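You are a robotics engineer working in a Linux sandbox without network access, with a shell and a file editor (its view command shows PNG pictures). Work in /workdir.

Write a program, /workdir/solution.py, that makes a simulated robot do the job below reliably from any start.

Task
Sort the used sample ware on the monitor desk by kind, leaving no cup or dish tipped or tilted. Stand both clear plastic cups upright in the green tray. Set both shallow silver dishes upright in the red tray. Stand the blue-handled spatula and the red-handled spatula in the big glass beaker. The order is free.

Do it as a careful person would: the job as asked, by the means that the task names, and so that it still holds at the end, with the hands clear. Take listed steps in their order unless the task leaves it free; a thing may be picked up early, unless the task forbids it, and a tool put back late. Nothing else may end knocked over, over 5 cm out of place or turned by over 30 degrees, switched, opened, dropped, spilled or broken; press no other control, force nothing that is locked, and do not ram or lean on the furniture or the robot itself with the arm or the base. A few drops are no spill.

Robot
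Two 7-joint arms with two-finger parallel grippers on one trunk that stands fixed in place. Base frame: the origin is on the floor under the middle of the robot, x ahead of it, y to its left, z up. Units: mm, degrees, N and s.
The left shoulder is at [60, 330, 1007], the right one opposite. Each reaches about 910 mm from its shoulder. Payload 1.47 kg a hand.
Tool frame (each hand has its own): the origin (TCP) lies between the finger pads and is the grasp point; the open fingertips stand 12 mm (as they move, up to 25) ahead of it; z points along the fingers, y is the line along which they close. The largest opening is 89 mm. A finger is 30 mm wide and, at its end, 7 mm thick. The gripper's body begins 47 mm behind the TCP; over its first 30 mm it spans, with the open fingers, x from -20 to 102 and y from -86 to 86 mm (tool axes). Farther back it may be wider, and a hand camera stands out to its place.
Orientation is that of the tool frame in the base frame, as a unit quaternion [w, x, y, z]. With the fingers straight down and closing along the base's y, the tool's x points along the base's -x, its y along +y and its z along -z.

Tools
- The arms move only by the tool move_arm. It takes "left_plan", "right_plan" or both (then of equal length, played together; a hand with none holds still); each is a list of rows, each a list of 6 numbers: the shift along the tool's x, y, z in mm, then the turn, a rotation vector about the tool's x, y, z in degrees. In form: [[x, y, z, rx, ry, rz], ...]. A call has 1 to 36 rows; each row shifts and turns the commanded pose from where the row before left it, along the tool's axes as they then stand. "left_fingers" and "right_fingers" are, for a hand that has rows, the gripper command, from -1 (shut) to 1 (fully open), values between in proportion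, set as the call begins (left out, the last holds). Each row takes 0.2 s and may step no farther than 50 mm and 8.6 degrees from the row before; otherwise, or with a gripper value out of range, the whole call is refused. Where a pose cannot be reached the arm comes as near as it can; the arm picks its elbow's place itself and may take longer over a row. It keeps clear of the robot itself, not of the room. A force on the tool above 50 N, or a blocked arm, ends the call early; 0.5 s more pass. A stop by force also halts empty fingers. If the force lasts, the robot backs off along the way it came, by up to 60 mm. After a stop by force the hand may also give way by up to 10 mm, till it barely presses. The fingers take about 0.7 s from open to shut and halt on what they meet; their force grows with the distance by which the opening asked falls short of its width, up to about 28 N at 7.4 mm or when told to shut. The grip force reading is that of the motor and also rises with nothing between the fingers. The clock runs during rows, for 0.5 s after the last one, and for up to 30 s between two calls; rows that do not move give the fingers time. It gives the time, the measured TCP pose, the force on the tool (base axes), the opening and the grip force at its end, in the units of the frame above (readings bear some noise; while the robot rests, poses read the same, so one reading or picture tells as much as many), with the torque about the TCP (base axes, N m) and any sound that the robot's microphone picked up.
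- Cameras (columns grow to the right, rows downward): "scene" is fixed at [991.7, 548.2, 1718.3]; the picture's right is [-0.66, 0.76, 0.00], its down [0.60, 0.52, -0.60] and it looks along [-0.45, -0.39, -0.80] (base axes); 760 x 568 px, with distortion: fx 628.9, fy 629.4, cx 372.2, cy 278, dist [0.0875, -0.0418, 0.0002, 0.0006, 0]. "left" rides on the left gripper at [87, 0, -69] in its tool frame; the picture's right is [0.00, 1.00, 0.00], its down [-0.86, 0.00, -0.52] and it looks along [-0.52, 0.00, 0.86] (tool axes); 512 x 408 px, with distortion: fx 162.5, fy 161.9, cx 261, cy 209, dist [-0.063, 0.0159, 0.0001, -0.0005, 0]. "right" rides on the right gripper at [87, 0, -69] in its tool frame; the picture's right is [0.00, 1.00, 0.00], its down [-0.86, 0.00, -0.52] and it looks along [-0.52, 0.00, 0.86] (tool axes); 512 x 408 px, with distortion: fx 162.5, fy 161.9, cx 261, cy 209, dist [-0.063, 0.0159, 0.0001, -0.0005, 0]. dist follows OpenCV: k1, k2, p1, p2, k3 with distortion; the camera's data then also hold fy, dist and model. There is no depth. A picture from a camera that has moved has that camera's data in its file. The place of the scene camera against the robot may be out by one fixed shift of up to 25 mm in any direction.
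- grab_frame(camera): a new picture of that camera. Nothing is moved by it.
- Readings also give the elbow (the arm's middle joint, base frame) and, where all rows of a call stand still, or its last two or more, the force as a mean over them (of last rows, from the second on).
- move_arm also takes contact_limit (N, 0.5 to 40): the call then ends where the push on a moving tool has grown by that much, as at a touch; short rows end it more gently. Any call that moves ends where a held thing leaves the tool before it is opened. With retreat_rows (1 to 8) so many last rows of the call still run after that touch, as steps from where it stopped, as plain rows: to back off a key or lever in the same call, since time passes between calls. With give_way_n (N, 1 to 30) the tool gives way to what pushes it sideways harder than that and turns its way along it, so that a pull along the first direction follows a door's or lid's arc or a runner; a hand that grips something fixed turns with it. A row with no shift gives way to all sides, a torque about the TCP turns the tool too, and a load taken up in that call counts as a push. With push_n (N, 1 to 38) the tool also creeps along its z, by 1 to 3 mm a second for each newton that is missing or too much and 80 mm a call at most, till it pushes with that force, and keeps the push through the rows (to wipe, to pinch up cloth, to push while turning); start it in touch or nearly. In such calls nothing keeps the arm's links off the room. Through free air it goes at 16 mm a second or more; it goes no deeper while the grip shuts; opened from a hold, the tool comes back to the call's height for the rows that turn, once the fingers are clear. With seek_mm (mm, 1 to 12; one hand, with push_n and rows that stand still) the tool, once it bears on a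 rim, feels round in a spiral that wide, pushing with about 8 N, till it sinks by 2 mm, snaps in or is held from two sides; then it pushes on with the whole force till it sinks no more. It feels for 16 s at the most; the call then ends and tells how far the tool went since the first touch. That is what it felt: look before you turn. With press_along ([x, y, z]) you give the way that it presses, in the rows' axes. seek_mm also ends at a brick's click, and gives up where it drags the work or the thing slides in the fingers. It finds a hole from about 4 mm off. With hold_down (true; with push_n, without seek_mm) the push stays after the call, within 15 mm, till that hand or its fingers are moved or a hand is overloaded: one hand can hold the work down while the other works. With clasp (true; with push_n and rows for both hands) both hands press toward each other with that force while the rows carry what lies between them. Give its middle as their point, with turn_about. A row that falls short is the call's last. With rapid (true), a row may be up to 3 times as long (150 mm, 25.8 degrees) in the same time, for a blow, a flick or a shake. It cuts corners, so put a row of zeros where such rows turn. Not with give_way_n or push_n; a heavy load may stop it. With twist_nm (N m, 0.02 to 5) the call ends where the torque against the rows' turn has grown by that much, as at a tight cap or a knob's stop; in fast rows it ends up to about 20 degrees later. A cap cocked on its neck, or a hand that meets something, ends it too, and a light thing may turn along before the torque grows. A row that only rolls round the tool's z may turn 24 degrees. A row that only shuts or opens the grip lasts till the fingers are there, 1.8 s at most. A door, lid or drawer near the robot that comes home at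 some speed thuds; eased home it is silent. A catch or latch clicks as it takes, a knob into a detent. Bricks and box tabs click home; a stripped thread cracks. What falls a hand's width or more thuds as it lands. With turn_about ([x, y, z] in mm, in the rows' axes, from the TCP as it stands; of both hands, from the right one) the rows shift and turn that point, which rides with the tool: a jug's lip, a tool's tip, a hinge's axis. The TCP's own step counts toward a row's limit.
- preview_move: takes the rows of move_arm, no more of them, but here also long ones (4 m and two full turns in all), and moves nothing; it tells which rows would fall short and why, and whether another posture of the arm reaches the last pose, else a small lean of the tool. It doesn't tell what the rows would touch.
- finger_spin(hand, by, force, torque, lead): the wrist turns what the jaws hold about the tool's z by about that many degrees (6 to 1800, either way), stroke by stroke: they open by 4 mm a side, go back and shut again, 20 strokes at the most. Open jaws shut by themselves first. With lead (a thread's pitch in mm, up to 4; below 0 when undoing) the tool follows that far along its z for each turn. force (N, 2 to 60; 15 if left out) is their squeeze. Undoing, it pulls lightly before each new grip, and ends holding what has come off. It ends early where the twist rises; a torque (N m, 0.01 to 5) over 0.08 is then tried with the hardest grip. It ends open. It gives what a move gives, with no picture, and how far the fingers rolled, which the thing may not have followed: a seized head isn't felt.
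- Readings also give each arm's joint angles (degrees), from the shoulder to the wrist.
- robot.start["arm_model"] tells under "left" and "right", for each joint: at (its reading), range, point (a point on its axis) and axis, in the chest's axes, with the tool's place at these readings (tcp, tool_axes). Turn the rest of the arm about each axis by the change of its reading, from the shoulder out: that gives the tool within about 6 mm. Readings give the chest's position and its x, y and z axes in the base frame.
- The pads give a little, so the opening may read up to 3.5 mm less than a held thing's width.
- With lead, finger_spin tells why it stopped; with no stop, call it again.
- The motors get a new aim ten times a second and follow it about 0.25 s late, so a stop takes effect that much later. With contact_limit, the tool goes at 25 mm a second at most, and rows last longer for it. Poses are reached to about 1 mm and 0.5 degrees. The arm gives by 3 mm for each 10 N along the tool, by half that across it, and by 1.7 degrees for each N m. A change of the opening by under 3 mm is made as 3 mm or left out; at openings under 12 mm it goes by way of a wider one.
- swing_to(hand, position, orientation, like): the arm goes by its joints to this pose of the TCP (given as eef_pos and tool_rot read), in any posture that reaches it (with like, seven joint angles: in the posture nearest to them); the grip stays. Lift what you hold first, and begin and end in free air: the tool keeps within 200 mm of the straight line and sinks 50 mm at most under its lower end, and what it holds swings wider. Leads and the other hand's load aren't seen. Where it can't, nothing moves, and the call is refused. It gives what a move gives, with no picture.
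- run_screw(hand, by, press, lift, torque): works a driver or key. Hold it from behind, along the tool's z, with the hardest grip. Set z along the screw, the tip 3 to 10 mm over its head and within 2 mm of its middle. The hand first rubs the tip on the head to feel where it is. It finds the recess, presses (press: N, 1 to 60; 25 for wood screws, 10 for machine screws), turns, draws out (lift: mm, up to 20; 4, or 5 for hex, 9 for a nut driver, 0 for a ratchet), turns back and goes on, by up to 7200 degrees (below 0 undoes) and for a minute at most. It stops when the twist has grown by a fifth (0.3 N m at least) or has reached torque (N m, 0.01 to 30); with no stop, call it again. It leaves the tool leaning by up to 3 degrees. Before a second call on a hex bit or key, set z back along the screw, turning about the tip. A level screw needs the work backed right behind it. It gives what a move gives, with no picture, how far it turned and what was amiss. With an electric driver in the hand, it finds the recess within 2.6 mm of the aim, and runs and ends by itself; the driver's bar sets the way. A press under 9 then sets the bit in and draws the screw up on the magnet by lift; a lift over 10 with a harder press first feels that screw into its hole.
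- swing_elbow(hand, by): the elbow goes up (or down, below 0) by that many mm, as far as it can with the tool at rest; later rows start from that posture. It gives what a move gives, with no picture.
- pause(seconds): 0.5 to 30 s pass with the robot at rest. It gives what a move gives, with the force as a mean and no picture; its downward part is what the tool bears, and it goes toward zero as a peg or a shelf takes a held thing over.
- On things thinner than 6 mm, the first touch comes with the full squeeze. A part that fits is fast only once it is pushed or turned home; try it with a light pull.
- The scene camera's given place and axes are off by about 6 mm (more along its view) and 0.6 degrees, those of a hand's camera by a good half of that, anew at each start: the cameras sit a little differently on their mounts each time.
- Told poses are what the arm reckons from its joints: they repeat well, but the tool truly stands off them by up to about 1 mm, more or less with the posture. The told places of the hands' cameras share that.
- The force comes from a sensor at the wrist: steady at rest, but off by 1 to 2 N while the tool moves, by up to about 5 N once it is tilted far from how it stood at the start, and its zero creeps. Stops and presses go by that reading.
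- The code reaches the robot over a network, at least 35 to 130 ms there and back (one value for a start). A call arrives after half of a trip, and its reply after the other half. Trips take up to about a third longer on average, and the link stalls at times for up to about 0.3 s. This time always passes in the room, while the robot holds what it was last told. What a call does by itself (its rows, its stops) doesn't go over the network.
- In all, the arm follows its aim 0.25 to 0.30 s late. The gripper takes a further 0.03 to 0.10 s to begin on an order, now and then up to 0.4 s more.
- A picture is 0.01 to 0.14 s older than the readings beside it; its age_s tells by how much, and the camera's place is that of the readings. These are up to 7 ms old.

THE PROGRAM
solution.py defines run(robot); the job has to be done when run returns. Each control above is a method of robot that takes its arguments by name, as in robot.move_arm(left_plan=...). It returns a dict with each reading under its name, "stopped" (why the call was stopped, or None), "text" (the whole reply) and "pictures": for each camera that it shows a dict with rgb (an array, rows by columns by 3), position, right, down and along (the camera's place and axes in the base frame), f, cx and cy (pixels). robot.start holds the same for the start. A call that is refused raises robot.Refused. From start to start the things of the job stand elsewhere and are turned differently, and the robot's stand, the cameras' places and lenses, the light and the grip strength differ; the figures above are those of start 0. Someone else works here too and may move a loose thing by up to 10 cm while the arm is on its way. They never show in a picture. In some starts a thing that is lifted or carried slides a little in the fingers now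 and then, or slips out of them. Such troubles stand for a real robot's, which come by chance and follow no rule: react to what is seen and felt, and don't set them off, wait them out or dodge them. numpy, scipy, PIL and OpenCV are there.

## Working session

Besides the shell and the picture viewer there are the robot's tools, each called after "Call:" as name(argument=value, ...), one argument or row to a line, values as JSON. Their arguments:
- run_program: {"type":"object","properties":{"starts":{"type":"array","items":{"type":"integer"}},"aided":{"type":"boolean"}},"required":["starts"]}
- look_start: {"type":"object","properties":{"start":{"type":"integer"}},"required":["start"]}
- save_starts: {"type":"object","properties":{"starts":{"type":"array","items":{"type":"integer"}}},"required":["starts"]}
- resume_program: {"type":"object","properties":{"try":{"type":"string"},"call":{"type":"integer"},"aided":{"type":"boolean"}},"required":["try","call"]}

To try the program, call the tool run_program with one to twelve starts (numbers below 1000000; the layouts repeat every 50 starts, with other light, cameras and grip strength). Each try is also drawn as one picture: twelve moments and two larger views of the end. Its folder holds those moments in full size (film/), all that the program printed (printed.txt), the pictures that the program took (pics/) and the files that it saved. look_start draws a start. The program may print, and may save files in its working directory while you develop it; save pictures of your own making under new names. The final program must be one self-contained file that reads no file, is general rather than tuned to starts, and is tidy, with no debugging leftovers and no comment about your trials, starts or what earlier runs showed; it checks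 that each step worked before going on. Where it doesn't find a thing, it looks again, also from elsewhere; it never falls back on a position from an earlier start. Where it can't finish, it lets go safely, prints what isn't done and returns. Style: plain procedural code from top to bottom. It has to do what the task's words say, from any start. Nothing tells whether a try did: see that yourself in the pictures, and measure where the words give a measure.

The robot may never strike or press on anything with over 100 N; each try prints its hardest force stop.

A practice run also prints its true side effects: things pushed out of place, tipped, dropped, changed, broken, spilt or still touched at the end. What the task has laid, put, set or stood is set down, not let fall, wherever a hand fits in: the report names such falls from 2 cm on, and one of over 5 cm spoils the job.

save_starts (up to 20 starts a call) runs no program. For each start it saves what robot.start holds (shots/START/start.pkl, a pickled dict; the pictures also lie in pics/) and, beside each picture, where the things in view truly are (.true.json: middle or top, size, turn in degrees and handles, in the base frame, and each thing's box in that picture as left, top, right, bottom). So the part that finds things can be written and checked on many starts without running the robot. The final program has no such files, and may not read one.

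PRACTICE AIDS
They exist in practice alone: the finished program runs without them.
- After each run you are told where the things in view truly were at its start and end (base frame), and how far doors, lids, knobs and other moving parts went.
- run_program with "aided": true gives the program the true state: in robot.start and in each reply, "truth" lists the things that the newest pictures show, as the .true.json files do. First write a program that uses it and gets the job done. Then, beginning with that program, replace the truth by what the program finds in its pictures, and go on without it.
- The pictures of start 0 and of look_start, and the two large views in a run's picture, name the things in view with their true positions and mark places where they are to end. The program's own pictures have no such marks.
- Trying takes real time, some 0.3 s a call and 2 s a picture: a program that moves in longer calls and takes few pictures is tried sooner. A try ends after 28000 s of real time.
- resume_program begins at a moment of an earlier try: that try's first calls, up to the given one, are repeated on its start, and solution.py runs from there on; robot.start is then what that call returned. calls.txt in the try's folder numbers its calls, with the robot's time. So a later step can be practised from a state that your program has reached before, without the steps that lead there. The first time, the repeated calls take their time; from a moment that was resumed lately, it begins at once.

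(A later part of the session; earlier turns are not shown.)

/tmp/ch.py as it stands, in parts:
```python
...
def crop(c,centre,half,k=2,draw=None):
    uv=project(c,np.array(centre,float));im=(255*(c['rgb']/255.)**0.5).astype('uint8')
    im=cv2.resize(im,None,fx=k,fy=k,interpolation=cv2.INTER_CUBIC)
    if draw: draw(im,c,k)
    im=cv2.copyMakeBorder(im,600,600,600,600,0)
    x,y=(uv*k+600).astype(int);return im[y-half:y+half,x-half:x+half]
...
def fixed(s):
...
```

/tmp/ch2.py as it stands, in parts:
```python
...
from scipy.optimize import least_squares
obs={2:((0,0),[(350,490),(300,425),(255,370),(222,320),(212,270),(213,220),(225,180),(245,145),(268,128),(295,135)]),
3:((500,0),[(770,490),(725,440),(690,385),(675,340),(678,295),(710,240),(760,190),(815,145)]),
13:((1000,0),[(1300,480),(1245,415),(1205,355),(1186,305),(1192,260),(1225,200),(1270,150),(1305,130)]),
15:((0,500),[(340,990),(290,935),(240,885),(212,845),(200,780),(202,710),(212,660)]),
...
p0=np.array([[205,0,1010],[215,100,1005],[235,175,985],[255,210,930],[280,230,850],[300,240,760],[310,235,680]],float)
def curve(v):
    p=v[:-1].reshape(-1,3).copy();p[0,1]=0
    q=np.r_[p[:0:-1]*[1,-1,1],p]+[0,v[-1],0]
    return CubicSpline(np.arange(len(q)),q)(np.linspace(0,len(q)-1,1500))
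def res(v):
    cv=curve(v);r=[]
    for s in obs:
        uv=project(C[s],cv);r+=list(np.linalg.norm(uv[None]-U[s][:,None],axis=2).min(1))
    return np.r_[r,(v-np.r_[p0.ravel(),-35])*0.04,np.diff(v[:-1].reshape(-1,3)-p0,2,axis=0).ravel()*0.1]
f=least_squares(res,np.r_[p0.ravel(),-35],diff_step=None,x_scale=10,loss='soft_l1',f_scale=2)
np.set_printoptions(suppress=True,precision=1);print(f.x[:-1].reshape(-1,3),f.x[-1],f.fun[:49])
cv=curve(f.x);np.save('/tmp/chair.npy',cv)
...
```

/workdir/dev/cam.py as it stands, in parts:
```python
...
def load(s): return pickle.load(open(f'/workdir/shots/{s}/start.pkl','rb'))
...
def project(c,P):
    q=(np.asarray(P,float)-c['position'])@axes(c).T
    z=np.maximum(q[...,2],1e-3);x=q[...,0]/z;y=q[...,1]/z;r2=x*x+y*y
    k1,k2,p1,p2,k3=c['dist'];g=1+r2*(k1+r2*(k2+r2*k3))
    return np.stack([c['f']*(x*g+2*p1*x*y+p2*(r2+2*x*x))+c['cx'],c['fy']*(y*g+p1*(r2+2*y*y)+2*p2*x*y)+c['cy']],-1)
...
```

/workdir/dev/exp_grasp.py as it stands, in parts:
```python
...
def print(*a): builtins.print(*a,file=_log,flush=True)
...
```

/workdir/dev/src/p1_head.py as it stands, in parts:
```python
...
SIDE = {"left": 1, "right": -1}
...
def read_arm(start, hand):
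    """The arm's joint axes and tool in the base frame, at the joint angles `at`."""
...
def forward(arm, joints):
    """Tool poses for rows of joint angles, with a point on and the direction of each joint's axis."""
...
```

View /tmp/z.png

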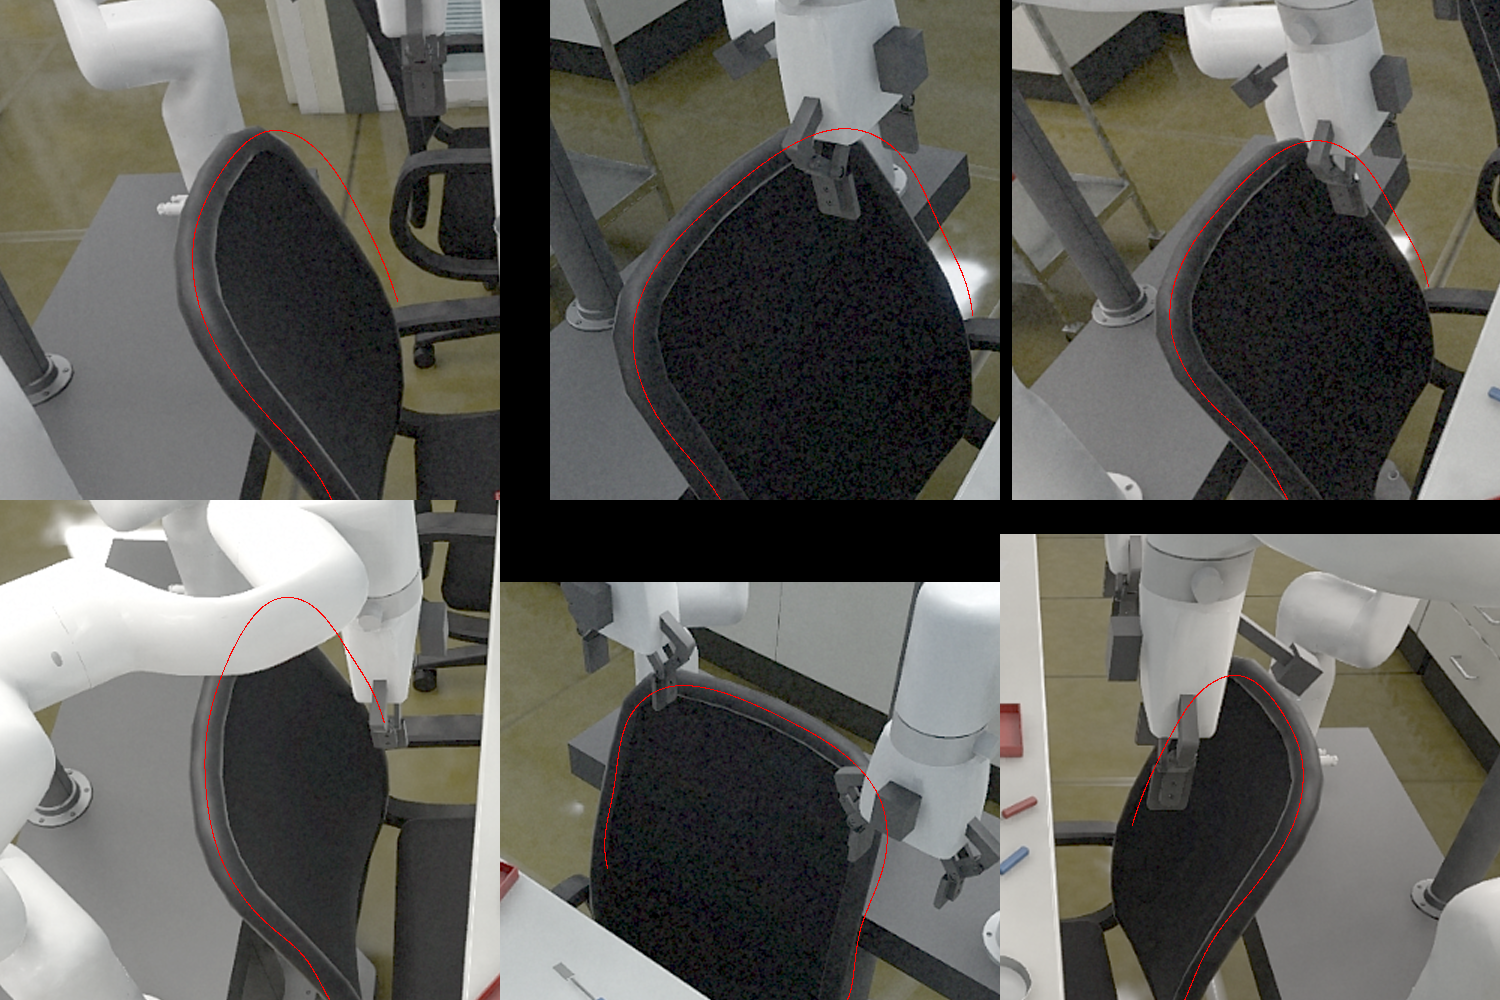

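```bash
cd /workdir; python - <<'E'
src=open('/tmp/ch2.py').read()
src=src.replace("p=v[:-1].reshape(-1,3).copy()","p=v[:21].reshape(-1,3).copy()").replace("+[0,v[-1],0]\n","\n    q=(q-[200,0,0])@Rotation.from_euler('z',v[22],degrees=True).as_matrix().T+[200,v[21],0]\n")
src=src.replace("np.r_[p0.ravel(),-35]","np.r_[p0.ravel(),-35,5]").replace("v[:-1].reshape","v[:21].reshape").replace("f.x[:-1].reshape(-1,3),f.x[-1]","f.x[:21].reshape(-1,3),f.x[21:]")
src=src.replace("(295,135)]","(295,135),(340,205),(385,280)]").replace("(1305,130)]","(1305,130),(1390,210),(1430,280)]").replace("(815,145)]","(815,145),(935,220),(970,290)]")
src+="\nprint(cv[::125].round())"
open('/tmp/ch2.py','w').write(src)
E
python /tmp/ch2.py
```

```text
2 7 [-8.5 12.1  3.3  0.1  0.4 -0.3] 0.6
3 7 [-12.4   5.5  -1.7  -0.    0.5  -0.2] 0.7
13 7 [ 2.7  9.9 -3.5 -0.2  0.4  0. ] 0.6
15 7 [14.2 11.9 -1.6  0.1  0.1  0. ] 0.7
0 7 [ 9.2 -2.1  5.4 -1.   0.3 -0.1] 0.8
5 7 [-9.4 16.7  1.9 -0.2  0.  -0.3] 0.4
[[162.6   0.6 987.2]
 [173.7 100.  988.6]
 [200.5 174.  975.6]
 [226.6 196.1 919. ]
 [251.9 200.7 834.6]
 [275.  208.2 742.3]
 [297.6 209.1 662.8]] [-57.4   4.3] [0.7 1.4 2.5 3.4 0.6 0.1 0.6 1.3 1.  1.6 1.  0.3 7.6 1.7 3.4 5.4 3.3 2.5
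 3.9 3.4 4.  4.9 4.2 4.8 2.  2.3 0.5 0.4 0.2 0.2 2.7 0.7 0.1 1.9 2.6 4.2
 0.6 0.4 0.1 0.3 1.9 1.3 0.  1.2 0.4 1.5 2.  2.5 1.7]
[[ 313. -258.  663.]
 [ 290. -259.  742.]
 [ 267. -254.  835.]
 [ 241. -251.  919.]
 [ 214. -231.  976.]
 [ 181. -159.  989.]
 [ 163.  -60.  987.]
 [ 166.   41.  989.]
 [ 187.  116.  975.]
 [ 212.  140.  919.]
 [ 237.  147.  834.]
 [ 259.  156.  742.]]
```

View /tmp/z.png

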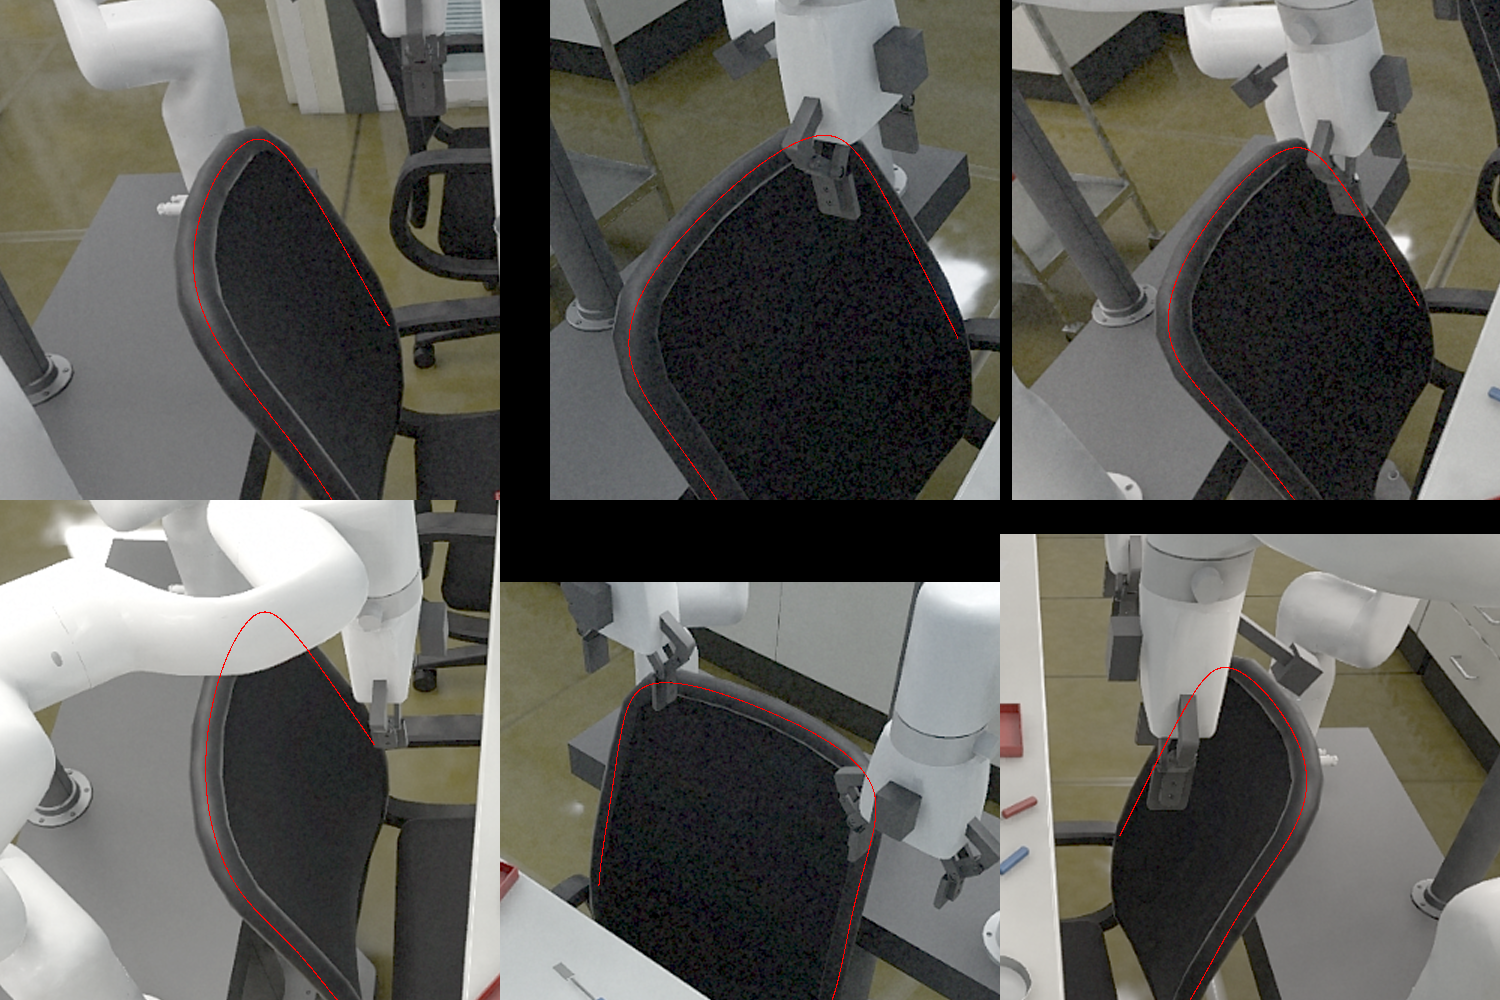

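```bash
cd /workdir; cat > /tmp/ch4.py <<'E'
exec(open('/tmp/ch.py').read())
exec(open('/workdir/dev/src/p1_head.py').read())
cv_=np.load('/tmp/chair.npy')
UP=[(0,0,-60,48),(0,0,0,48),(0,45,0,50),(0,85,0,50),(0,82,50,48),(0,72,100,46),(0,45,150,46),(0,10,200,46),(0,0,250,46)]
def sph(arm,j):
    _,p,a=forward(arm,np.array([j],float));p=p[0];a=a[0]
    inw=-arm.side*a[1];up=-arm.side*a[2]
    return [(p[1]+y*inw+z*(up if z>=0 else Z),r) for _,y,z,r in UP]
L=[]
for s,sh,ctr in ((22,[-50,-50,0],[100,-270,1000]),(24,[-50,-50,0],[100,-270,1000]),(16,[0,-100,0],[100,-270,1000]),(2,[0,0,0],[60,300,1050]),(5,[0,0,0],[60,-300,1050]),(28,[0,0,0],[100,-270,1000])):
    c=fixed(s);st=load(s)
    def d(im,c,k):
        cv2.polylines(im,[(project(c,cv_+sh)*k).astype(np.int32)],False,(255,0,0),1)
        for h in SIDE:
            for p,r in sph(read_arm(st,h),st[h+'_joint angles']):
                cv2.circle(im,tuple((project(c,p)*k).astype(int).tolist()),int(k*r*c['f']/((p-c['position'])@np.array(c['along']))),(0,120,255),1)
    L.append(crop(c,ctr,250,1.5,d))
im=np.vstack([np.hstack(L[:3]),np.hstack(L[3:])]);cv2.imwrite('/tmp/z.png',im[...,::-1])
E
python /tmp/ch4.py
```

```text
22 7 [12.7 -0.1 -3.   0.1  0.2 -0.1] 0.6
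24 7 [ 3.5 19.8  9.2  0.2 -0.   0.2] 0.5
16 7 [  7.2 -16.9 -10.6  -0.    0.1   0.1] 0.6
2 7 [-8.5 12.1  3.3  0.1  0.4 -0.3] 0.6
5 7 [-9.4 16.7  1.9 -0.2  0.  -0.3] 0.4
28 7 [15.8  3.7 13.8 -0.1  0.3 -0.2] 1.1
```

View /tmp/z.png

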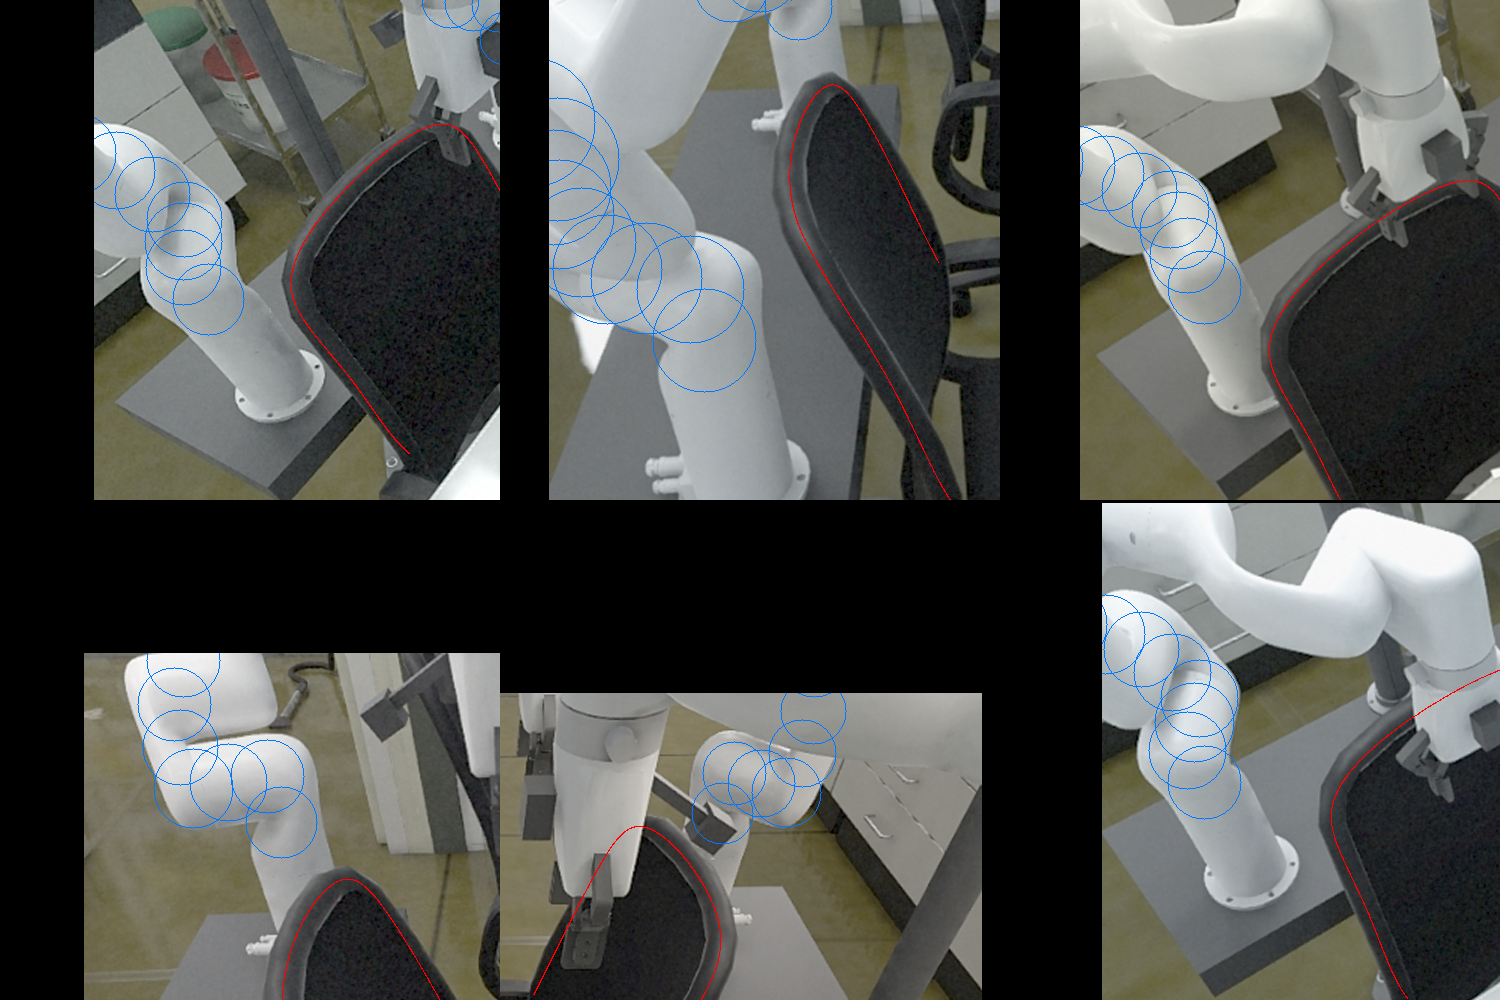

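```bash
cd /workdir; grep -v "^ *~\|pic " runs/011_start24/log.txt | sed -n '20,260p' | grep -v "swin l\|swin r.*gap 88" | cut -c1-190 | awk '/survey/||/plan_pick/||/take/||/put/||/carry/||/set_down/||/\] \[/||/STOP/' | head -120
```

```text
< take tall cup True (1s)
> put tall cup
 > carry left tall cup True
  #39 t80 move l [640, -19, 896] [28, 38, 3, 78, 2, 55, -23] gap 30.7 STOP 6 (left hand): the held thing left the tool; the commanded pose is now F[0.4, -0.3, -0.1] tall(647,-37,804 y140 t87
 < carry left tall cup True None (1s)
< put tall cup home=False doubt=True (2s)
> survey 
< survey  green tray:(461,284,785 l0) r0.81 e2 red tray:(556,-368,785 l0) r0.95 e0 beaker:(654,289,831 l0) r0.69 e1 tall cup:(651,-42,803 l87) r0.50 e1 short cup:(560,10,821 l0) r0.73 e2 fir
< plan_pick tall cup True None (3s)
< plan_pick tall cup False None (3s)
< plan_pick short cup True left cost 4.3 z [ 15.   -8.7 -98.5] x [ 85.3 -49.2  17.4] (10s)
> take short cup
< take short cup True (2s)
> put short cup
 > carry left short cup True
  #80 t176 move l [501, 212, 883] [14, 0, -1, 134, 12, 39, -55] gap 45.5  cup(501,212,858 y135 t0)
 < carry left short cup True [468.8 325.4 788. ] (2s)
 > set_down left short cup
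  #85 t183 move l [467, 324, 849] [7, -2, -10, 142, 15, 40, -89] gap 45.5 STOP 11 (left hand): the force on the tool changed by as much as was asked; F[-0.1, 0.1, -0.2] cup(467,325,824 y119 
 < set_down left short cup True (0s)
< put short cup home=True doubt=False (3s)
< plan_pick tall cup True right cost 41.7 z [   0.   -0. -100.] x [65.4 75.7 -0. ] (4s)
< plan_pick first dish True right cost 9.6 z [ 17.1 -29.6 -94. ] x [86.6 50.   0. ] (5s)
> take first dish
< take first dish True (2s)
> put first dish
 > carry right first dish True
  #104 t223 move r [526, -259, 854] [30, 10, -14, 127, -26, 45, 16] gap 4.4  dish(539,-303,833 y-91 t5)
 < carry right first dish True None (1s)
 > carry right first dish True
  #109 t229 move r [558, -367, 852] [22, 12, -21, 127, -27, 38, 20] gap 4.4  dish(562,-413,831 y-106 t2)
 < carry right first dish True [ 561.4 -415.3  788. ] (1s)
 > set_down right first dish
  #112 t233 move r [558, -366, 818] [22, 16, -21, 128, -28, 33, 22] gap 4.4 STOP 11 (right hand): the force on the tool changed by as much as was asked F[0.3, 0.0, -0.2] dish(562,-413,797 y-
 < set_down right first dish True (0s)
< put first dish home=True doubt=False (4s)
< plan_pick tall cup True right cost 31.7 z [   0.    0. -100.] x [65.8 75.3  0. ] (4s)
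< plan_pick second dish True right cost 14.7 z [ 24.2 -24.2 -94. ] x [70.7 70.7  0. ] (4s)
< plan_pick red spatula True left cost 13.4 z [   0.    0. -100.] x [100.   2.   0.] (85s)
< plan_pick blue spatula True left cost 7.6 z [  0.7 -50.  -86.6] x [  1.2 -86.6  50. ] (12s)
> take second dish
 #116 t269 swin r [599, -120, 918] [26, 19, 2, 104, -25, 54, -3] gap 14.8  
< take second dish False (2s)
< plan_pick tall cup True right cost 32.0 z [  -0.   -0. -100.] x [66.1 75.   0. ] (3s)
< plan_pick second dish True right cost 15.4 z [ 17.1  29.6 -94. ] x [ 86.6 -50.    0. ] (3s)
< plan_pick red spatula True left cost 13.4 z [   0.    0. -100.] x [100.   2.   0.] (6s)
< plan_pick blue spatula True left cost 7.6 z [  0.7 -50.  -86.6] x [  1.2 -86.6  50. ] (13s)
> take second dish
 #123 t303 swin r [623, -176, 908] [15, 20, 0, 102, -1, 51, 8] gap 21.8  
 #124 t304 swin r [661, -241, 918] [5, 21, -1, 101, 23, 48, 20] gap 21.8  
< take second dish False (1s)
< plan_pick tall cup True right cost 31.9 z [  -0.   -0. -100.] x [66.1 75.   0. ] (3s)
< plan_pick second dish True right cost 16.7 z [ 33.   -8.9 -94. ] x [25.9 96.6  0. ] (3s)
< plan_pick red spatula True left cost 13.4 z [   0.    0. -100.] x [100.   2.   0.] (6s)
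< plan_pick blue spatula True left cost 7.6 z [  0.7 -50.  -86.6] x [  1.2 -86.6  50. ] (10s)
> take second dish
 #129 t332 swin r [669, -123, 918] [21, 25, 1, 97, -18, 43, -42] gap 21.8  
< take second dish True (1s)
> put second dish
 > carry right second dish True
  #141 t347 move r [621, -204, 880] [32, 31, -16, 91, -11, 66, 25] gap 7.8  dish(620,-250,858 y-165 t1)
  #143 t351 move r [561, -306, 879] [27, 27, -25, 97, 3, 76, 62] gap 7.8  dish(521,-330,857 y136 t1)
 < carry right second dish True [ 519.1 -330.1  788. ] (1s)
 > set_down right second dish
  #146 t356 move r [561, -306, 818] [26, 32, -24, 100, 4, 68, 61] gap 7.8 STOP 17 (right hand): the force on the tool changed by as much as was asked F[0.3, 0.3, 0.5] dish(521,-330,796 y137 
 < set_down right second dish True (0s)
< put second dish home=True doubt=False (2s)
< plan_pick tall cup True right cost 31.6 z [  -0.    0. -100.] x [65.9 75.2  0. ] (3s)
< plan_pick red spatula True left cost 13.4 z [   0.    0. -100.] x [100.    2.4   0. ] (6s)
< plan_pick blue spatula True left cost 7.6 z [  0.7 -50.  -86.6] x [  1.2 -86.6  50. ] (12s)
> take blue spatula
 #150 t382 swin r [498, -450, 1058] [-3, 4, -13, 96, 2, 90, 14] gap 14.8  
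 #151 t384 swin r [338, -520, 1150] [-33, -25, -1, 111, 0, 94, -34] gap 14.8  
< take blue spatula True (2s)
> put blue spatula
 > carry left blue spatula True
  #165 t405 move l [611, 215, 939] [20, 19, -3, 99, -18, 63, -83] gap 14.1  spat(604,193,880 y-109 t46)
 < carry left blue spatula True [646.4 276.9 791. ] (1s)
 > set_down left blue spatula
  #170 t415 move l [655, 292, 929] [22, 21, -8, 105, -49, 54, -74] gap 14.1 STOP 29 (left hand): the force on the tool changed by as much as was asked; F[0.7, 0.0, -1.0] spat(658,297,863 y-1
 < set_down left blue spatula True (0s)
< put blue spatula home=True doubt=False (1s)
< plan_pick tall cup True right cost 31.0 z [  -0.    0. -100.] x [65.9 75.2  0. ] (4s)
< plan_pick red spatula True left cost 20.8 z [   0.    0. -100.] x [100.    2.4   0. ] (5s)
> take red spatula
< take red spatula True (1s)
> put red spatula
 > carry left red spatula True
  #187 t449 move l [632, 167, 996] [6, 14, -7, 110, 69, 60, 68] gap 14.1  spat(630,175,944 y107 t57)
 < carry left red spatula True [635.1 298.6 791. ] (1s)
 > set_down left red spatula
  #192 t460 move l [646, 286, 914] [2, 17, -13, 126, 110, 57, 38] gap 14.1 STOP 29 (left hand): the force on the tool changed by as much as was asked; F[0.3, 0.1, -1.1] spat(650,283,862 y137
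 < set_down left red spatula True (0s)
< put red spatula home=True doubt=False (2s)
< plan_pick tall cup True right cost 31.1 z [  -0.    0. -100.] x [65.9 75.2  0. ] (4s)
> take tall cup
 #201 t477 swin r [314, -504, 1207] [-32, -34, -1, 110, 0, 94, -34] gap 14.8  
 #202 t478 swin r [566, -362, 1177] [-7, 0, 3, 85, 0, 85, -28] gap 14.8  
 #203 t481 swin r [665, -28, 1040] [26, 35, 1, 59, -1, 76, -22] gap 14.8  
 #204 t482 swin r [661, -30, 923] [26, 45, 1, 58, -1, 76, -22] gap 14.8  
< take tall cup True (1s)
> put tall cup
 > carry right tall cup True
  #216 t499 move r [477, 108, 875] [-15, 37, 64, 123, 53, 4, -101] gap 37.7  tall(477,106,858 y-157 t38)
 < carry right tall cup True None (1s)
 > carry right tall cup True
  #219 t504 move r [561, 162, 880] [-7, 54, 55, 97, 42, 22, -107] gap 37.7 STOP 10 (right hand): the arm was blocked (upper arm on something outside); F[0.6, 0.6, -0.5] tall(561,164,863 y-14
 < carry right tall cup True None (1s)
 > carry right tall cup True
  #221 t506 move r [561, 163, 882] [-7, 54, 56, 97, 43, 22, -108] gap 37.7 STOP 3 (right hand): the arm was blocked (upper arm on something outside);  F[0.7, 0.4, -0.4] tall(562,165,865 y-14
 < carry right tall cup True None (1s)
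 > carry right tall cup True
  #223 t508 move r [561, 162, 882] [-7, 54, 56, 97, 43, 22, -108] gap 37.7 STOP 3 (right hand): the arm was blocked (upper arm on something outside);  F[0.6, 0.5, -0.4] 
 < carry right tall cup True None (1s)
 > carry right tall cup False
  #225 t511 move r [563, 162, 882]  gap 37.7 STOP 2 (right hand): the arm was blocked (upper arm on something outside);  F[0.5, 0.4, -0.4] tall(564,164,866 y-144 t25)
 < carry right tall cup False None (1s)
 > carry right tall cup False
  #227 t513 move r [563, 162, 882]  gap 37.7 STOP 2 (right hand): the arm was blocked (upper arm on something outside);  F[0.3, 0.5, -0.4] 
 < carry right tall cup False None (1s)
```

```bash
cd /workdir; cat > /tmp/ch5.py <<'E'
exec(open('/tmp/ch.py').read())
exec(open('/workdir/dev/src/p1_head.py').read())
from scipy.spatial.distance import cdist
np.set_printoptions(suppress=True,precision=0,linewidth=200)
cv_=np.load('/tmp/chair.npy')[::10]
UP=np.array([(0,0),(50,0),(97,0),(92,55),(85,110),(50,160),(0,200),(0,260)],float)
arm=read_arm(load(22),'right')
def room(j,sh):
    _,p,a=forward(arm,np.array([list(j)+[100,0,80,0]],float));p=p[0];a=a[0]
    c=p[1]-arm.side*(UP[:,:1]*a[1]+UP[:,1:]*a[2])
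    return cdist(c,cv_+[*sh,0]).min(1)-74
print('first block',room([-11,-22,0],(-50,-50)),room([7,-19,0],(-50,-50)))
print('rest pushed',room([-33,-25,0],(-24,-49)))
print('rest -100',room([-33,-25,0],(0,-100)))
print('253',room([26,59,0],(-24,-49)))
print('24',room([-7,54,0],(-21,-56)),room([-15,37,0],(-21,-56)),room([26,45,0],(-21,-56)))
print('22 ok',room([65,43,0],(-24,-49)))
for sh in((0,0),(0,-50),(0,-100),(-50,0),(-50,-50),(-50,-100)):
    print(sh)
    for j2 in(-30,0,20,40,60): print('  ',j2,np.array([room([j1,j2,0],sh).min() for j1 in range(-40,71,10)]))
E
python /tmp/ch5.py; grep -h "r \[.*\] \[" runs/01[01]_start{1,4,10,16,19}/log.txt 2>/dev/null | grep -o "\] \[[-0-9]*, [-0-9]*" | tr -d '[],' | awk '$2>25' | sort -n | uniq | tr '\n' ';'
```

```text
first block [ 43.  12. -13.  31.  83. 140. 195. 249.] [ 43.  25.  15.  53. 100. 151. 199. 255.]
rest pushed [ 65.  22. -15.  26.  77. 137. 197. 249.]
rest -100 [ 65.  26.  -8.  34.  84. 144. 203. 256.]
253 [ 65.  66.  71.  33.  16.  27.  56. 104.]
24 [ 64.  38.  18.  -1.  12.  47.  90. 137.] [ 64.  33.   6.   8.  38.  82. 130. 179.] [ 64.  66.  72.  46.  43.  60.  89. 136.]
22 ok [ 65.  96. 128. 108.  99.  91.  95. 135.]
(0, 0)
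   -30 [ 20.  28.  38.  51.  66.  83.  99. 111. 111. 111. 111. 111.]
   0 [ 20.  28.  38.  51.  66.  83.  99. 111. 111. 111. 111. 111.]
   20 [ 20.  28.  38.  51.  66.  81.  95. 110. 111. 111. 111. 111.]
   40 [ 20.  28.  36.  42.  51.  62.  71.  82.  96. 104. 111. 111.]
   60 [20. 23. 22. 25. 23. 26. 33. 36. 41. 47. 51. 60.]
(0, -50)
   -30 [-0.  9. 21. 35. 51. 67. 82. 86. 86. 86. 86. 86.]
   0 [-0.  9. 21. 35. 51. 67. 82. 86. 86. 86. 86. 86.]
   20 [-0.  9. 21. 35. 51. 66. 80. 86. 86. 86. 86. 86.]
   40 [-0.  9. 18. 25. 35. 47. 60. 71. 84. 86. 86. 86.]
   60 [-0. -1.  2.  7.  8. 13. 21. 28. 34. 44. 48. 55.]
(0, -100)
   -30 [-15.  -4.   9.  23.  39.  56.  65.  65.  65.  65.  65.  65.]
   0 [-15.  -4.   9.  23.  39.  56.  65.  65.  65.  65.  65.  65.]
   20 [-15.  -4.   9.  23.  39.  56.  65.  65.  65.  65.  65.  65.]
   40 [-15.  -4.   7.  15.  25.  37.  52.  64.  65.  65.  65.  65.]
   60 [-16. -15. -11.  -3.   3.   7.  15.  26.  31.  40.  47.  54.]
(-50, 0)
   -30 [-18. -14.  -5.   7.  21.  37.  53.  67.  73.  73.  73.  73.]
   0 [-18. -14.  -5.   7.  21.  37.  53.  67.  73.  73.  73.  73.]
   20 [-18. -14.  -5.   7.  21.  37.  53.  67.  73.  73.  73.  73.]
   40 [-18. -14.  -5.   7.  16.  24.  36.  49.  62.  73.  73.  73.]
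   60 [-18. -14.  -5.  -5.  -2.   6.   8.  14.  24.  29.  37.  45.]
(-50, -50)
   -30 [-42. -35. -24. -11.   4.  20.  36.  43.  43.  43.  43.  43.]
   0 [-42. -35. -24. -11.   4.  20.  36.  43.  43.  43.  43.  43.]
   20 [-42. -35. -24. -11.   4.  20.  36.  43.  43.  43.  43.  43.]
   40 [-42. -35. -24. -11.   1.  10.  21.  34.  43.  43.  43.  43.]
   60 [-42. -35. -24. -22. -18.  -9.   1.   5.  15.  26.  32.  43.]
(-50, -100)
   -30 [-54. -48. -37. -24.  -8.   8.  19.  20.  20.  20.  20.  20.]
   0 [-54. -48. -37. -24.  -8.   8.  19.  20.  20.  20.  20.  20.]
   20 [-54. -48. -37. -24.  -8.   8.  19.  20.  20.  20.  20.  20.]
   40 [-54. -48. -37. -24.  -8.   1.  12.  20.  20.  20.  20.  20.]
   60 [-54. -48. -37. -28. -25. -18.  -7.   3.  10.  20.  20.  20.]
 -19 28; -4 30; 3 30; 4 46; 5 37; 8 28; 9 32; 10 39; 12 28; 12 29; 13 30; 19 26; 22 32; 28 28; 34 32; 49 45; 53 38; 54 41; 54 44;
```

```bash
cd /workdir; grep -E "t(67|68|155|306|383|458) " runs/011_start22/log.txt | cut -c1-120; grep -E "t(15[0-9]|30[0-9]|37[0-9]|38[0-3]|45[0-9]) swin" runs/011_start22/log.txt | cut -c1-100; ls runs/011_start24/film;  grep -E "t(49[0-9]|50[0-9]|51[0-9]|52[0-9]) " runs/011_start24/log.txt | cut -c1-100 | head -5
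cat > /tmp/ch6.py <<'E'
exec(open('/tmp/ch.py').read())
exec(open('/workdir/dev/src/p1_head.py').read())
cv_=np.load('/tmp/chair.npy')
UP=np.array([(0,0),(50,0),(97,0),(92,55),(85,110),(50,160),(0,200),(0,260)],float)
L=[]
for s,f,j in ((22,'11_552s',[-33,-25,-1,111,0,94,-34]),(22,'02_67s',[-1,-17,2,119,-5,66,-6]),(22,'05_155s',[65,43,1,65,-22,70,-2])):
    c=fixed(s);st=load(s);im=cv2.imread(f'runs/011_start{s}/film/{f}.png')[...,::-1]
    w=int(round(760*400/568));x0=(640-w)//2;c['rgb']=cv2.resize(im[:,x0:x0+w],(760,568))
    def d(im,c,k):
        cv2.polylines(im,[(project(c,cv_+[-24,-49,0])*k).astype(np.int32)],False,(255,0,0),1)
        arm=read_arm(st,'right');_,p,a=forward(arm,np.array([j],float));p=p[0];a=a[0]
        for q in p[1]-arm.side*(UP[:,:1]*a[1]+UP[:,1:]*a[2]):
            cv2.circle(im,tuple((project(c,q)*k).astype(int).tolist()),int(k*54*c['f']/((q-c['position'])@np.array(c['along']))),(0,120,255),1)
    L.append(crop(c,[130,-250,1080],250,2,d))
cv2.imwrite('/tmp/z.png',np.hstack(L)[...,::-1])
E
python /tmp/ch6.py
```

```text
 #24 t67 swin r [500, -338, 1084] [-1, -17, 2, 119, -5, 66, -6] gap 88.8  
 #25 t68 swin r [339, -520, 1151] [-33, -25, -1, 111, 0, 94, -34] gap 88.8  
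 #73 t155 move r [403, 259, 918]  gap 21.6  
 #145 t306 move r [468, 118, 857]  gap 22.0  
 #201 t383 move r [444, 78, 928]  gap 22.0  
 #243 t458 move r [572, -123, 812]  gap 36.0  
 #71 t150 swin r [582, -60, 1035] [32, 21, 0, 80, -15, 78, -12] gap 88.8  
 #72 t152 swin r [405, 258, 918] [65, 43, 1, 65, -22, 70, -2] gap 88.8  
 #192 t374 swin r [448, 78, 918] [45, 11, 5, 118, -20, 37, -41] gap 22.0  
 #236 t450 swin r [572, -122, 922] [22, 18, 0, 102, 0, 60, 9] gap 14.8  
00_0s.png
01_19s.png
02_65s.png
03_83s.png
04_110s.png
05_159s.png
06_208s.png
07_269s.png
08_382s.png
09_452s.png
10_569s.png
11_633s.png
 #211 t490 move r [660, -30, 812]  gap 69.6  
 #213 t493 move r [660, -30, 812]  gap 37.7  
 #214 t494 move r [660, -30, 850]  gap 37.7  tall(651,-41,841 y140 t88)
  #216 t499 move r [477, 108, 875] [-15, 37, 64, 123, 53, 4, -101] gap 37.7  tall(477,106,858 y-157 
  #219 t504 move r [561, 162, 880] [-7, 54, 55, 97, 42, 22, -107] gap 37.7 STOP 10 (right hand): the
22 7 [12.7 -0.1 -3.   0.1  0.2 -0.1] 0.6
22 7 [12.7 -0.1 -3.   0.1  0.2 -0.1] 0.6
22 7 [12.7 -0.1 -3.   0.1  0.2 -0.1] 0.6
```

View /tmp/z.png

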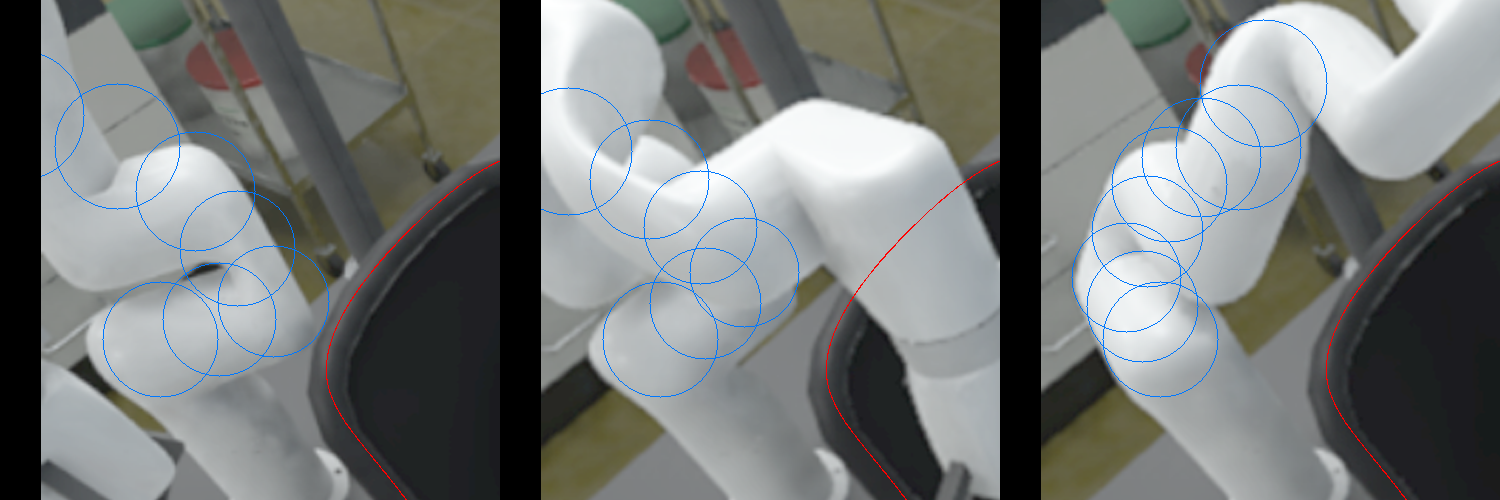

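```bash
cd /workdir; cp -r dev/src dev/src_011; cat /tmp/sub.py; cat dev/plantest.py; cat /tmp/w/prep.py; cat /tmp/t11.py; cat /tmp/t14.py
```

```text
def sub(f,a,b):
    f='/workdir/dev/src/'+f;s=open(f).read();assert s.count(a)==1,(f,a,s.count(a));open(f,'w').write(s.replace(a,b))
import sys,time,types,pickle,numpy as np,os
sys.path.insert(0,'/workdir/dev')
from layouts import *
m=types.ModuleType('m');exec(open('/workdir/dev/src/p1_head.py').read()+open('/workdir/dev/src/p3_plan.py').read(),m.__dict__)
np.set_printoptions(suppress=True,precision=0,linewidth=200)
NS=types.SimpleNamespace
DETAIL=float(os.environ.get('DETAIL',0))
def mk(s):
    S=pickle.load(open(f'/workdir/shots/{s}/start.pkl','rb'));P,room=poses_from_truth(m,layout(s))
    if room is None:
        room=np.zeros(3)
        for d in P.get('dish',[]):
            o=d[:2,3]-[710,-130]
            if np.abs((o+25)%50-25).max()<1.5 and -110<o.min() and o.max()<60: room=np.r_[o,0]
    cell=NS(arms={h:m.read_arm(S,h) for h in m.SIDE},room=room,random=np.random.default_rng(0),things=[])
    by={}
    for n,k,c,h in m.THINGS:
        L=P.get(n if k=='tray' else k,[]);t=NS(name=n,kind=k,colour=c,home=by.get(h),pose=L.pop(0) if L else None,tries=0,in_doubt=False);by[n]=t;cell.things.append(t)
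    return cell
def play(cell,s):
    out=[];t0=time.time()
    for _ in range(12):
        p=m.next_plan(cell)
        if p is None: break
        t=p.thing;to_home=p.to_home
        arm=cell.arms[p.hand];tool=t.pose@p.grasp;q=m.posture(arm,tool[None])[0]
        c=m.plan_carry(cell,p.hand,q,t,p.grasp,to_home)
        if c is None: out.append('carry none');break
        h=(c.route[3]@np.linalg.inv(p.grasp))[2,3]-785
        out.append(f'{t.name[:3]} {p.hand[0]}{"" if to_home else " RELAY"} c{p.cost:.0f} t{180-m.lean_of(tool):.0f} h{h:.0f}')
        if DETAIL and p.cost>DETAIL:
            G=m.GAPS[t.kind];qq=q[None];o=[]
            def info(qq,T,gap,held):
                cl=m.clearance(cell,p.hand,qq,gap,t)[0];hc=m.free_space(cell,m.carried(T@np.linalg.inv(p.grasp),m.skin_points(t.kind)),t).min()
                return cl,hc,min(np.minimum(qq-arm.limits[0],arm.limits[1]-qq).min(),qq[0,3]-30,150-qq[0,5])
            g=info(qq,tool,G[0],0);R=[]
            for T in c.route: qq=m.solve(arm,T[None],qq,6)[0];R.append(info(qq,T,G[3],1))
            D=[]
            for z in np.linspace(c.route[-1][2,3]-c.end[2,3],0,8): T=m.along(m.Z,z)@c.end;qq=m.solve(arm,T[None],qq,6)[0];D.append(info(qq,T,G[4],1))
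            print('   ',s,t.name,p.hand,'cost %.0f'%p.cost,'grasp',np.array(g),'route',np.min(R,0),'down',np.min(D,0),'q',qq[0],'end',c.end[:3,3],'z',c.end[:3,2]*100)
        t.pose=c.end@np.linalg.inv(p.grasp);t.tries+=1
        if to_home and t.kind=='spatula':
            a=t.pose[:3,2]*[1,1,0];a/=np.linalg.norm(a);t.pose=m.shift(t.home.pose[:3,3]-28*a+[0,0,6])@m.turn(np.cross(m.Z,a),34)
    left=[t.name+('?' if t.pose is None or t.home.pose is None else '!!') for t in cell.things[3:] if not m.is_home(t)]
    print(s,cell.room[:2],' | '.join(out),left or '',f'{time.time()-t0:.0f}s',flush=True)
if __name__=='__main__':
    for s in map(int,sys.argv[1:]): play(mk(s),s)
import sys; sys.path.insert(0,'/workdir/dev')
from vt import *
from numpy.linalg import norm,inv
import copy
def synced(s,run='010'):
    "yield (i,p,view,cell with true poses,held)"
    pics=loadrun(f'{run}_start{s}');cell=newcell()
    cell.mounts,cell.room,poses=pickle.load(open(f'/tmp/cal{s}.pkl','rb'))
    for t,p in zip(cell.things,poses): t.pose=p
    for i,p in enumerate(pics):
        P,_=poses_from_truth(m,p['truth']);v=view(cell,p);tool=m.tool_pose(cell,p['cam']);held=None;fresh=set()
        for kind in set(t.name if t.kind=='tray' else t.kind for t in cell.things):
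            L=list(P.get(kind,[]));T=[t for t in cell.things if (t.name if t.kind=='tray' else t.kind)==kind]
            pairs=sorted([(norm(t.pose[:3,3]-q[:3,3]),a,b) for a,t in enumerate(T) for b,q in enumerate(L)])
            ui=set();uj=set()
            for d,a,b in pairs:
                if a in ui or b in uj: continue
                ui.add(a);uj.add(b);T[a].pose=L[b];fresh.add(T[a].name)
        for t in cell.things:
            if t.home and norm(m.middle(t,t.pose)-tool[:3,3])<75 and m.carried(t.pose,m.skin_points(t.kind))[:,2].min()>803: held=t
        yield i,p,v,cell,held,fresh
"replay look() on recorded runs"
import sys; sys.path.insert(0,'/tmp/w')
from prep import *
for s in map(int,sys.argv[1:]):
    est=None;lastheld=None;V=[];t0=time.time();out=[]
    for i,p,v,cell,held,fresh in synced(s):
        if i<8:
            V.append(v);continue
        if est is None:
            est=newcell();est.mounts,est.room,poses=pickle.load(open(f'/tmp/cal{s}.pkl','rb'))
            for t,q in zip(est.things,poses): t.pose=q;t.views=V
            V=[]
        by={t.name:t for t in est.things};tr={t.name:t for t in cell.things}
        if p['tag'] in('left','right'):
            V.append(v)
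            if len(V)==8:
                t1=time.time();m.find_things(est,V,'fine',.36)
                out.append('   survey '+' '.join('None' if t.pose is None else f'{m.score(V,t,t.pose[None])[0]:.2f}/{norm((m.middle(t,t.pose)-m.middle(t,tr[t.name].pose))):.0f}'+('' if not t.home else 'H' if m.is_home(t) else f' l{m.lean_of(t.pose):.0f}') for t in est.things)+f' {time.time()-t1:.0f}s');V=[]
                if s==6 and i>70: break
            continue
        feed(est,p);tool=m.tool_pose(est,p['cam']);h=None
        if held:
            h=by[held.name]
            if lastheld is not h: h.grasp=inv(held.pose)@tool
        elif lastheld:
            q=tr[lastheld.name].pose.copy()
            if lastheld.kind=='spatula' and m.lean_of(q)<60:
                a=q[:3,2]*[1,1,0];a/=norm(a);q=m.shift(by['beaker'].pose[:3,3]-14*a+[0,0,6])@m.turn(np.cross(m.Z,a),18)
            if lastheld.kind=='short cup' and m.lean_of(q)>20: q=None
            lastheld.pose,lastheld.in_doubt,lastheld.views=q,True,[]
        lastheld=h;g=h and h.grasp
        m.look(est,p['cam'],h)
        if h and g is not h.grasp: out.append(f'   {i} slid {h.name} {m.apart(g,h.grasp):.0f} err {m.apart(h.grasp,inv(held.pose)@tool):.0f}')
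        for t in est.things:
            if t is h or t.pose is None or not(t.in_doubt or t.views and t.views[-1].told is not None and t.name in fresh): continue
            e=norm(m.middle(t,t.pose)-m.middle(t,tr[t.name].pose))
            if t.in_doubt or e>(5 if t.kind!='spatula' or m.lean_of(t.pose)>60 else 14): out.append(f'   {i} [{p["tag"]}] {t.name} {"DOUBT" if t.in_doubt else ""} e{e:.0f} r{m.score([v],t,t.pose[None])[0]:.2f} rtrue{m.score([v],t,tr[t.name].pose[None])[0]:.2f}')
    print(s,f'{time.time()-t0:.0f}s');print('\n'.join(out),flush=True)
import sys; sys.path.insert(0,'/workdir/dev')
from vt import *
S=pickle.load(open('/workdir/shots/0/start.pkl','rb'));cell=newcell();cell.arms={h:m.read_arm(S,h) for h in m.SIDE}
for vp in m.VIEWPOINTS:
  for h,arm in cell.arms.items():
    for x,y,z,a,t in vp:
        T=m.facing_down([x,arm.side*y,z],arm.side*a,t)[None];q=m.posture(arm,T);o=[]
        for room in((0,0),(-50,0),(-50,-50),(0,-100),(-100,-100),(50,50),(50,-100),(0,100)):
            cell.room=np.r_[room,0];o.append(m.clearance(cell,h,q,89,None)[0])
        print(h,(x,y,z,a,t),q[0].round(),'miss %.1f'%m.solve(arm,T,q,1)[1][0],np.array(o).round())
```

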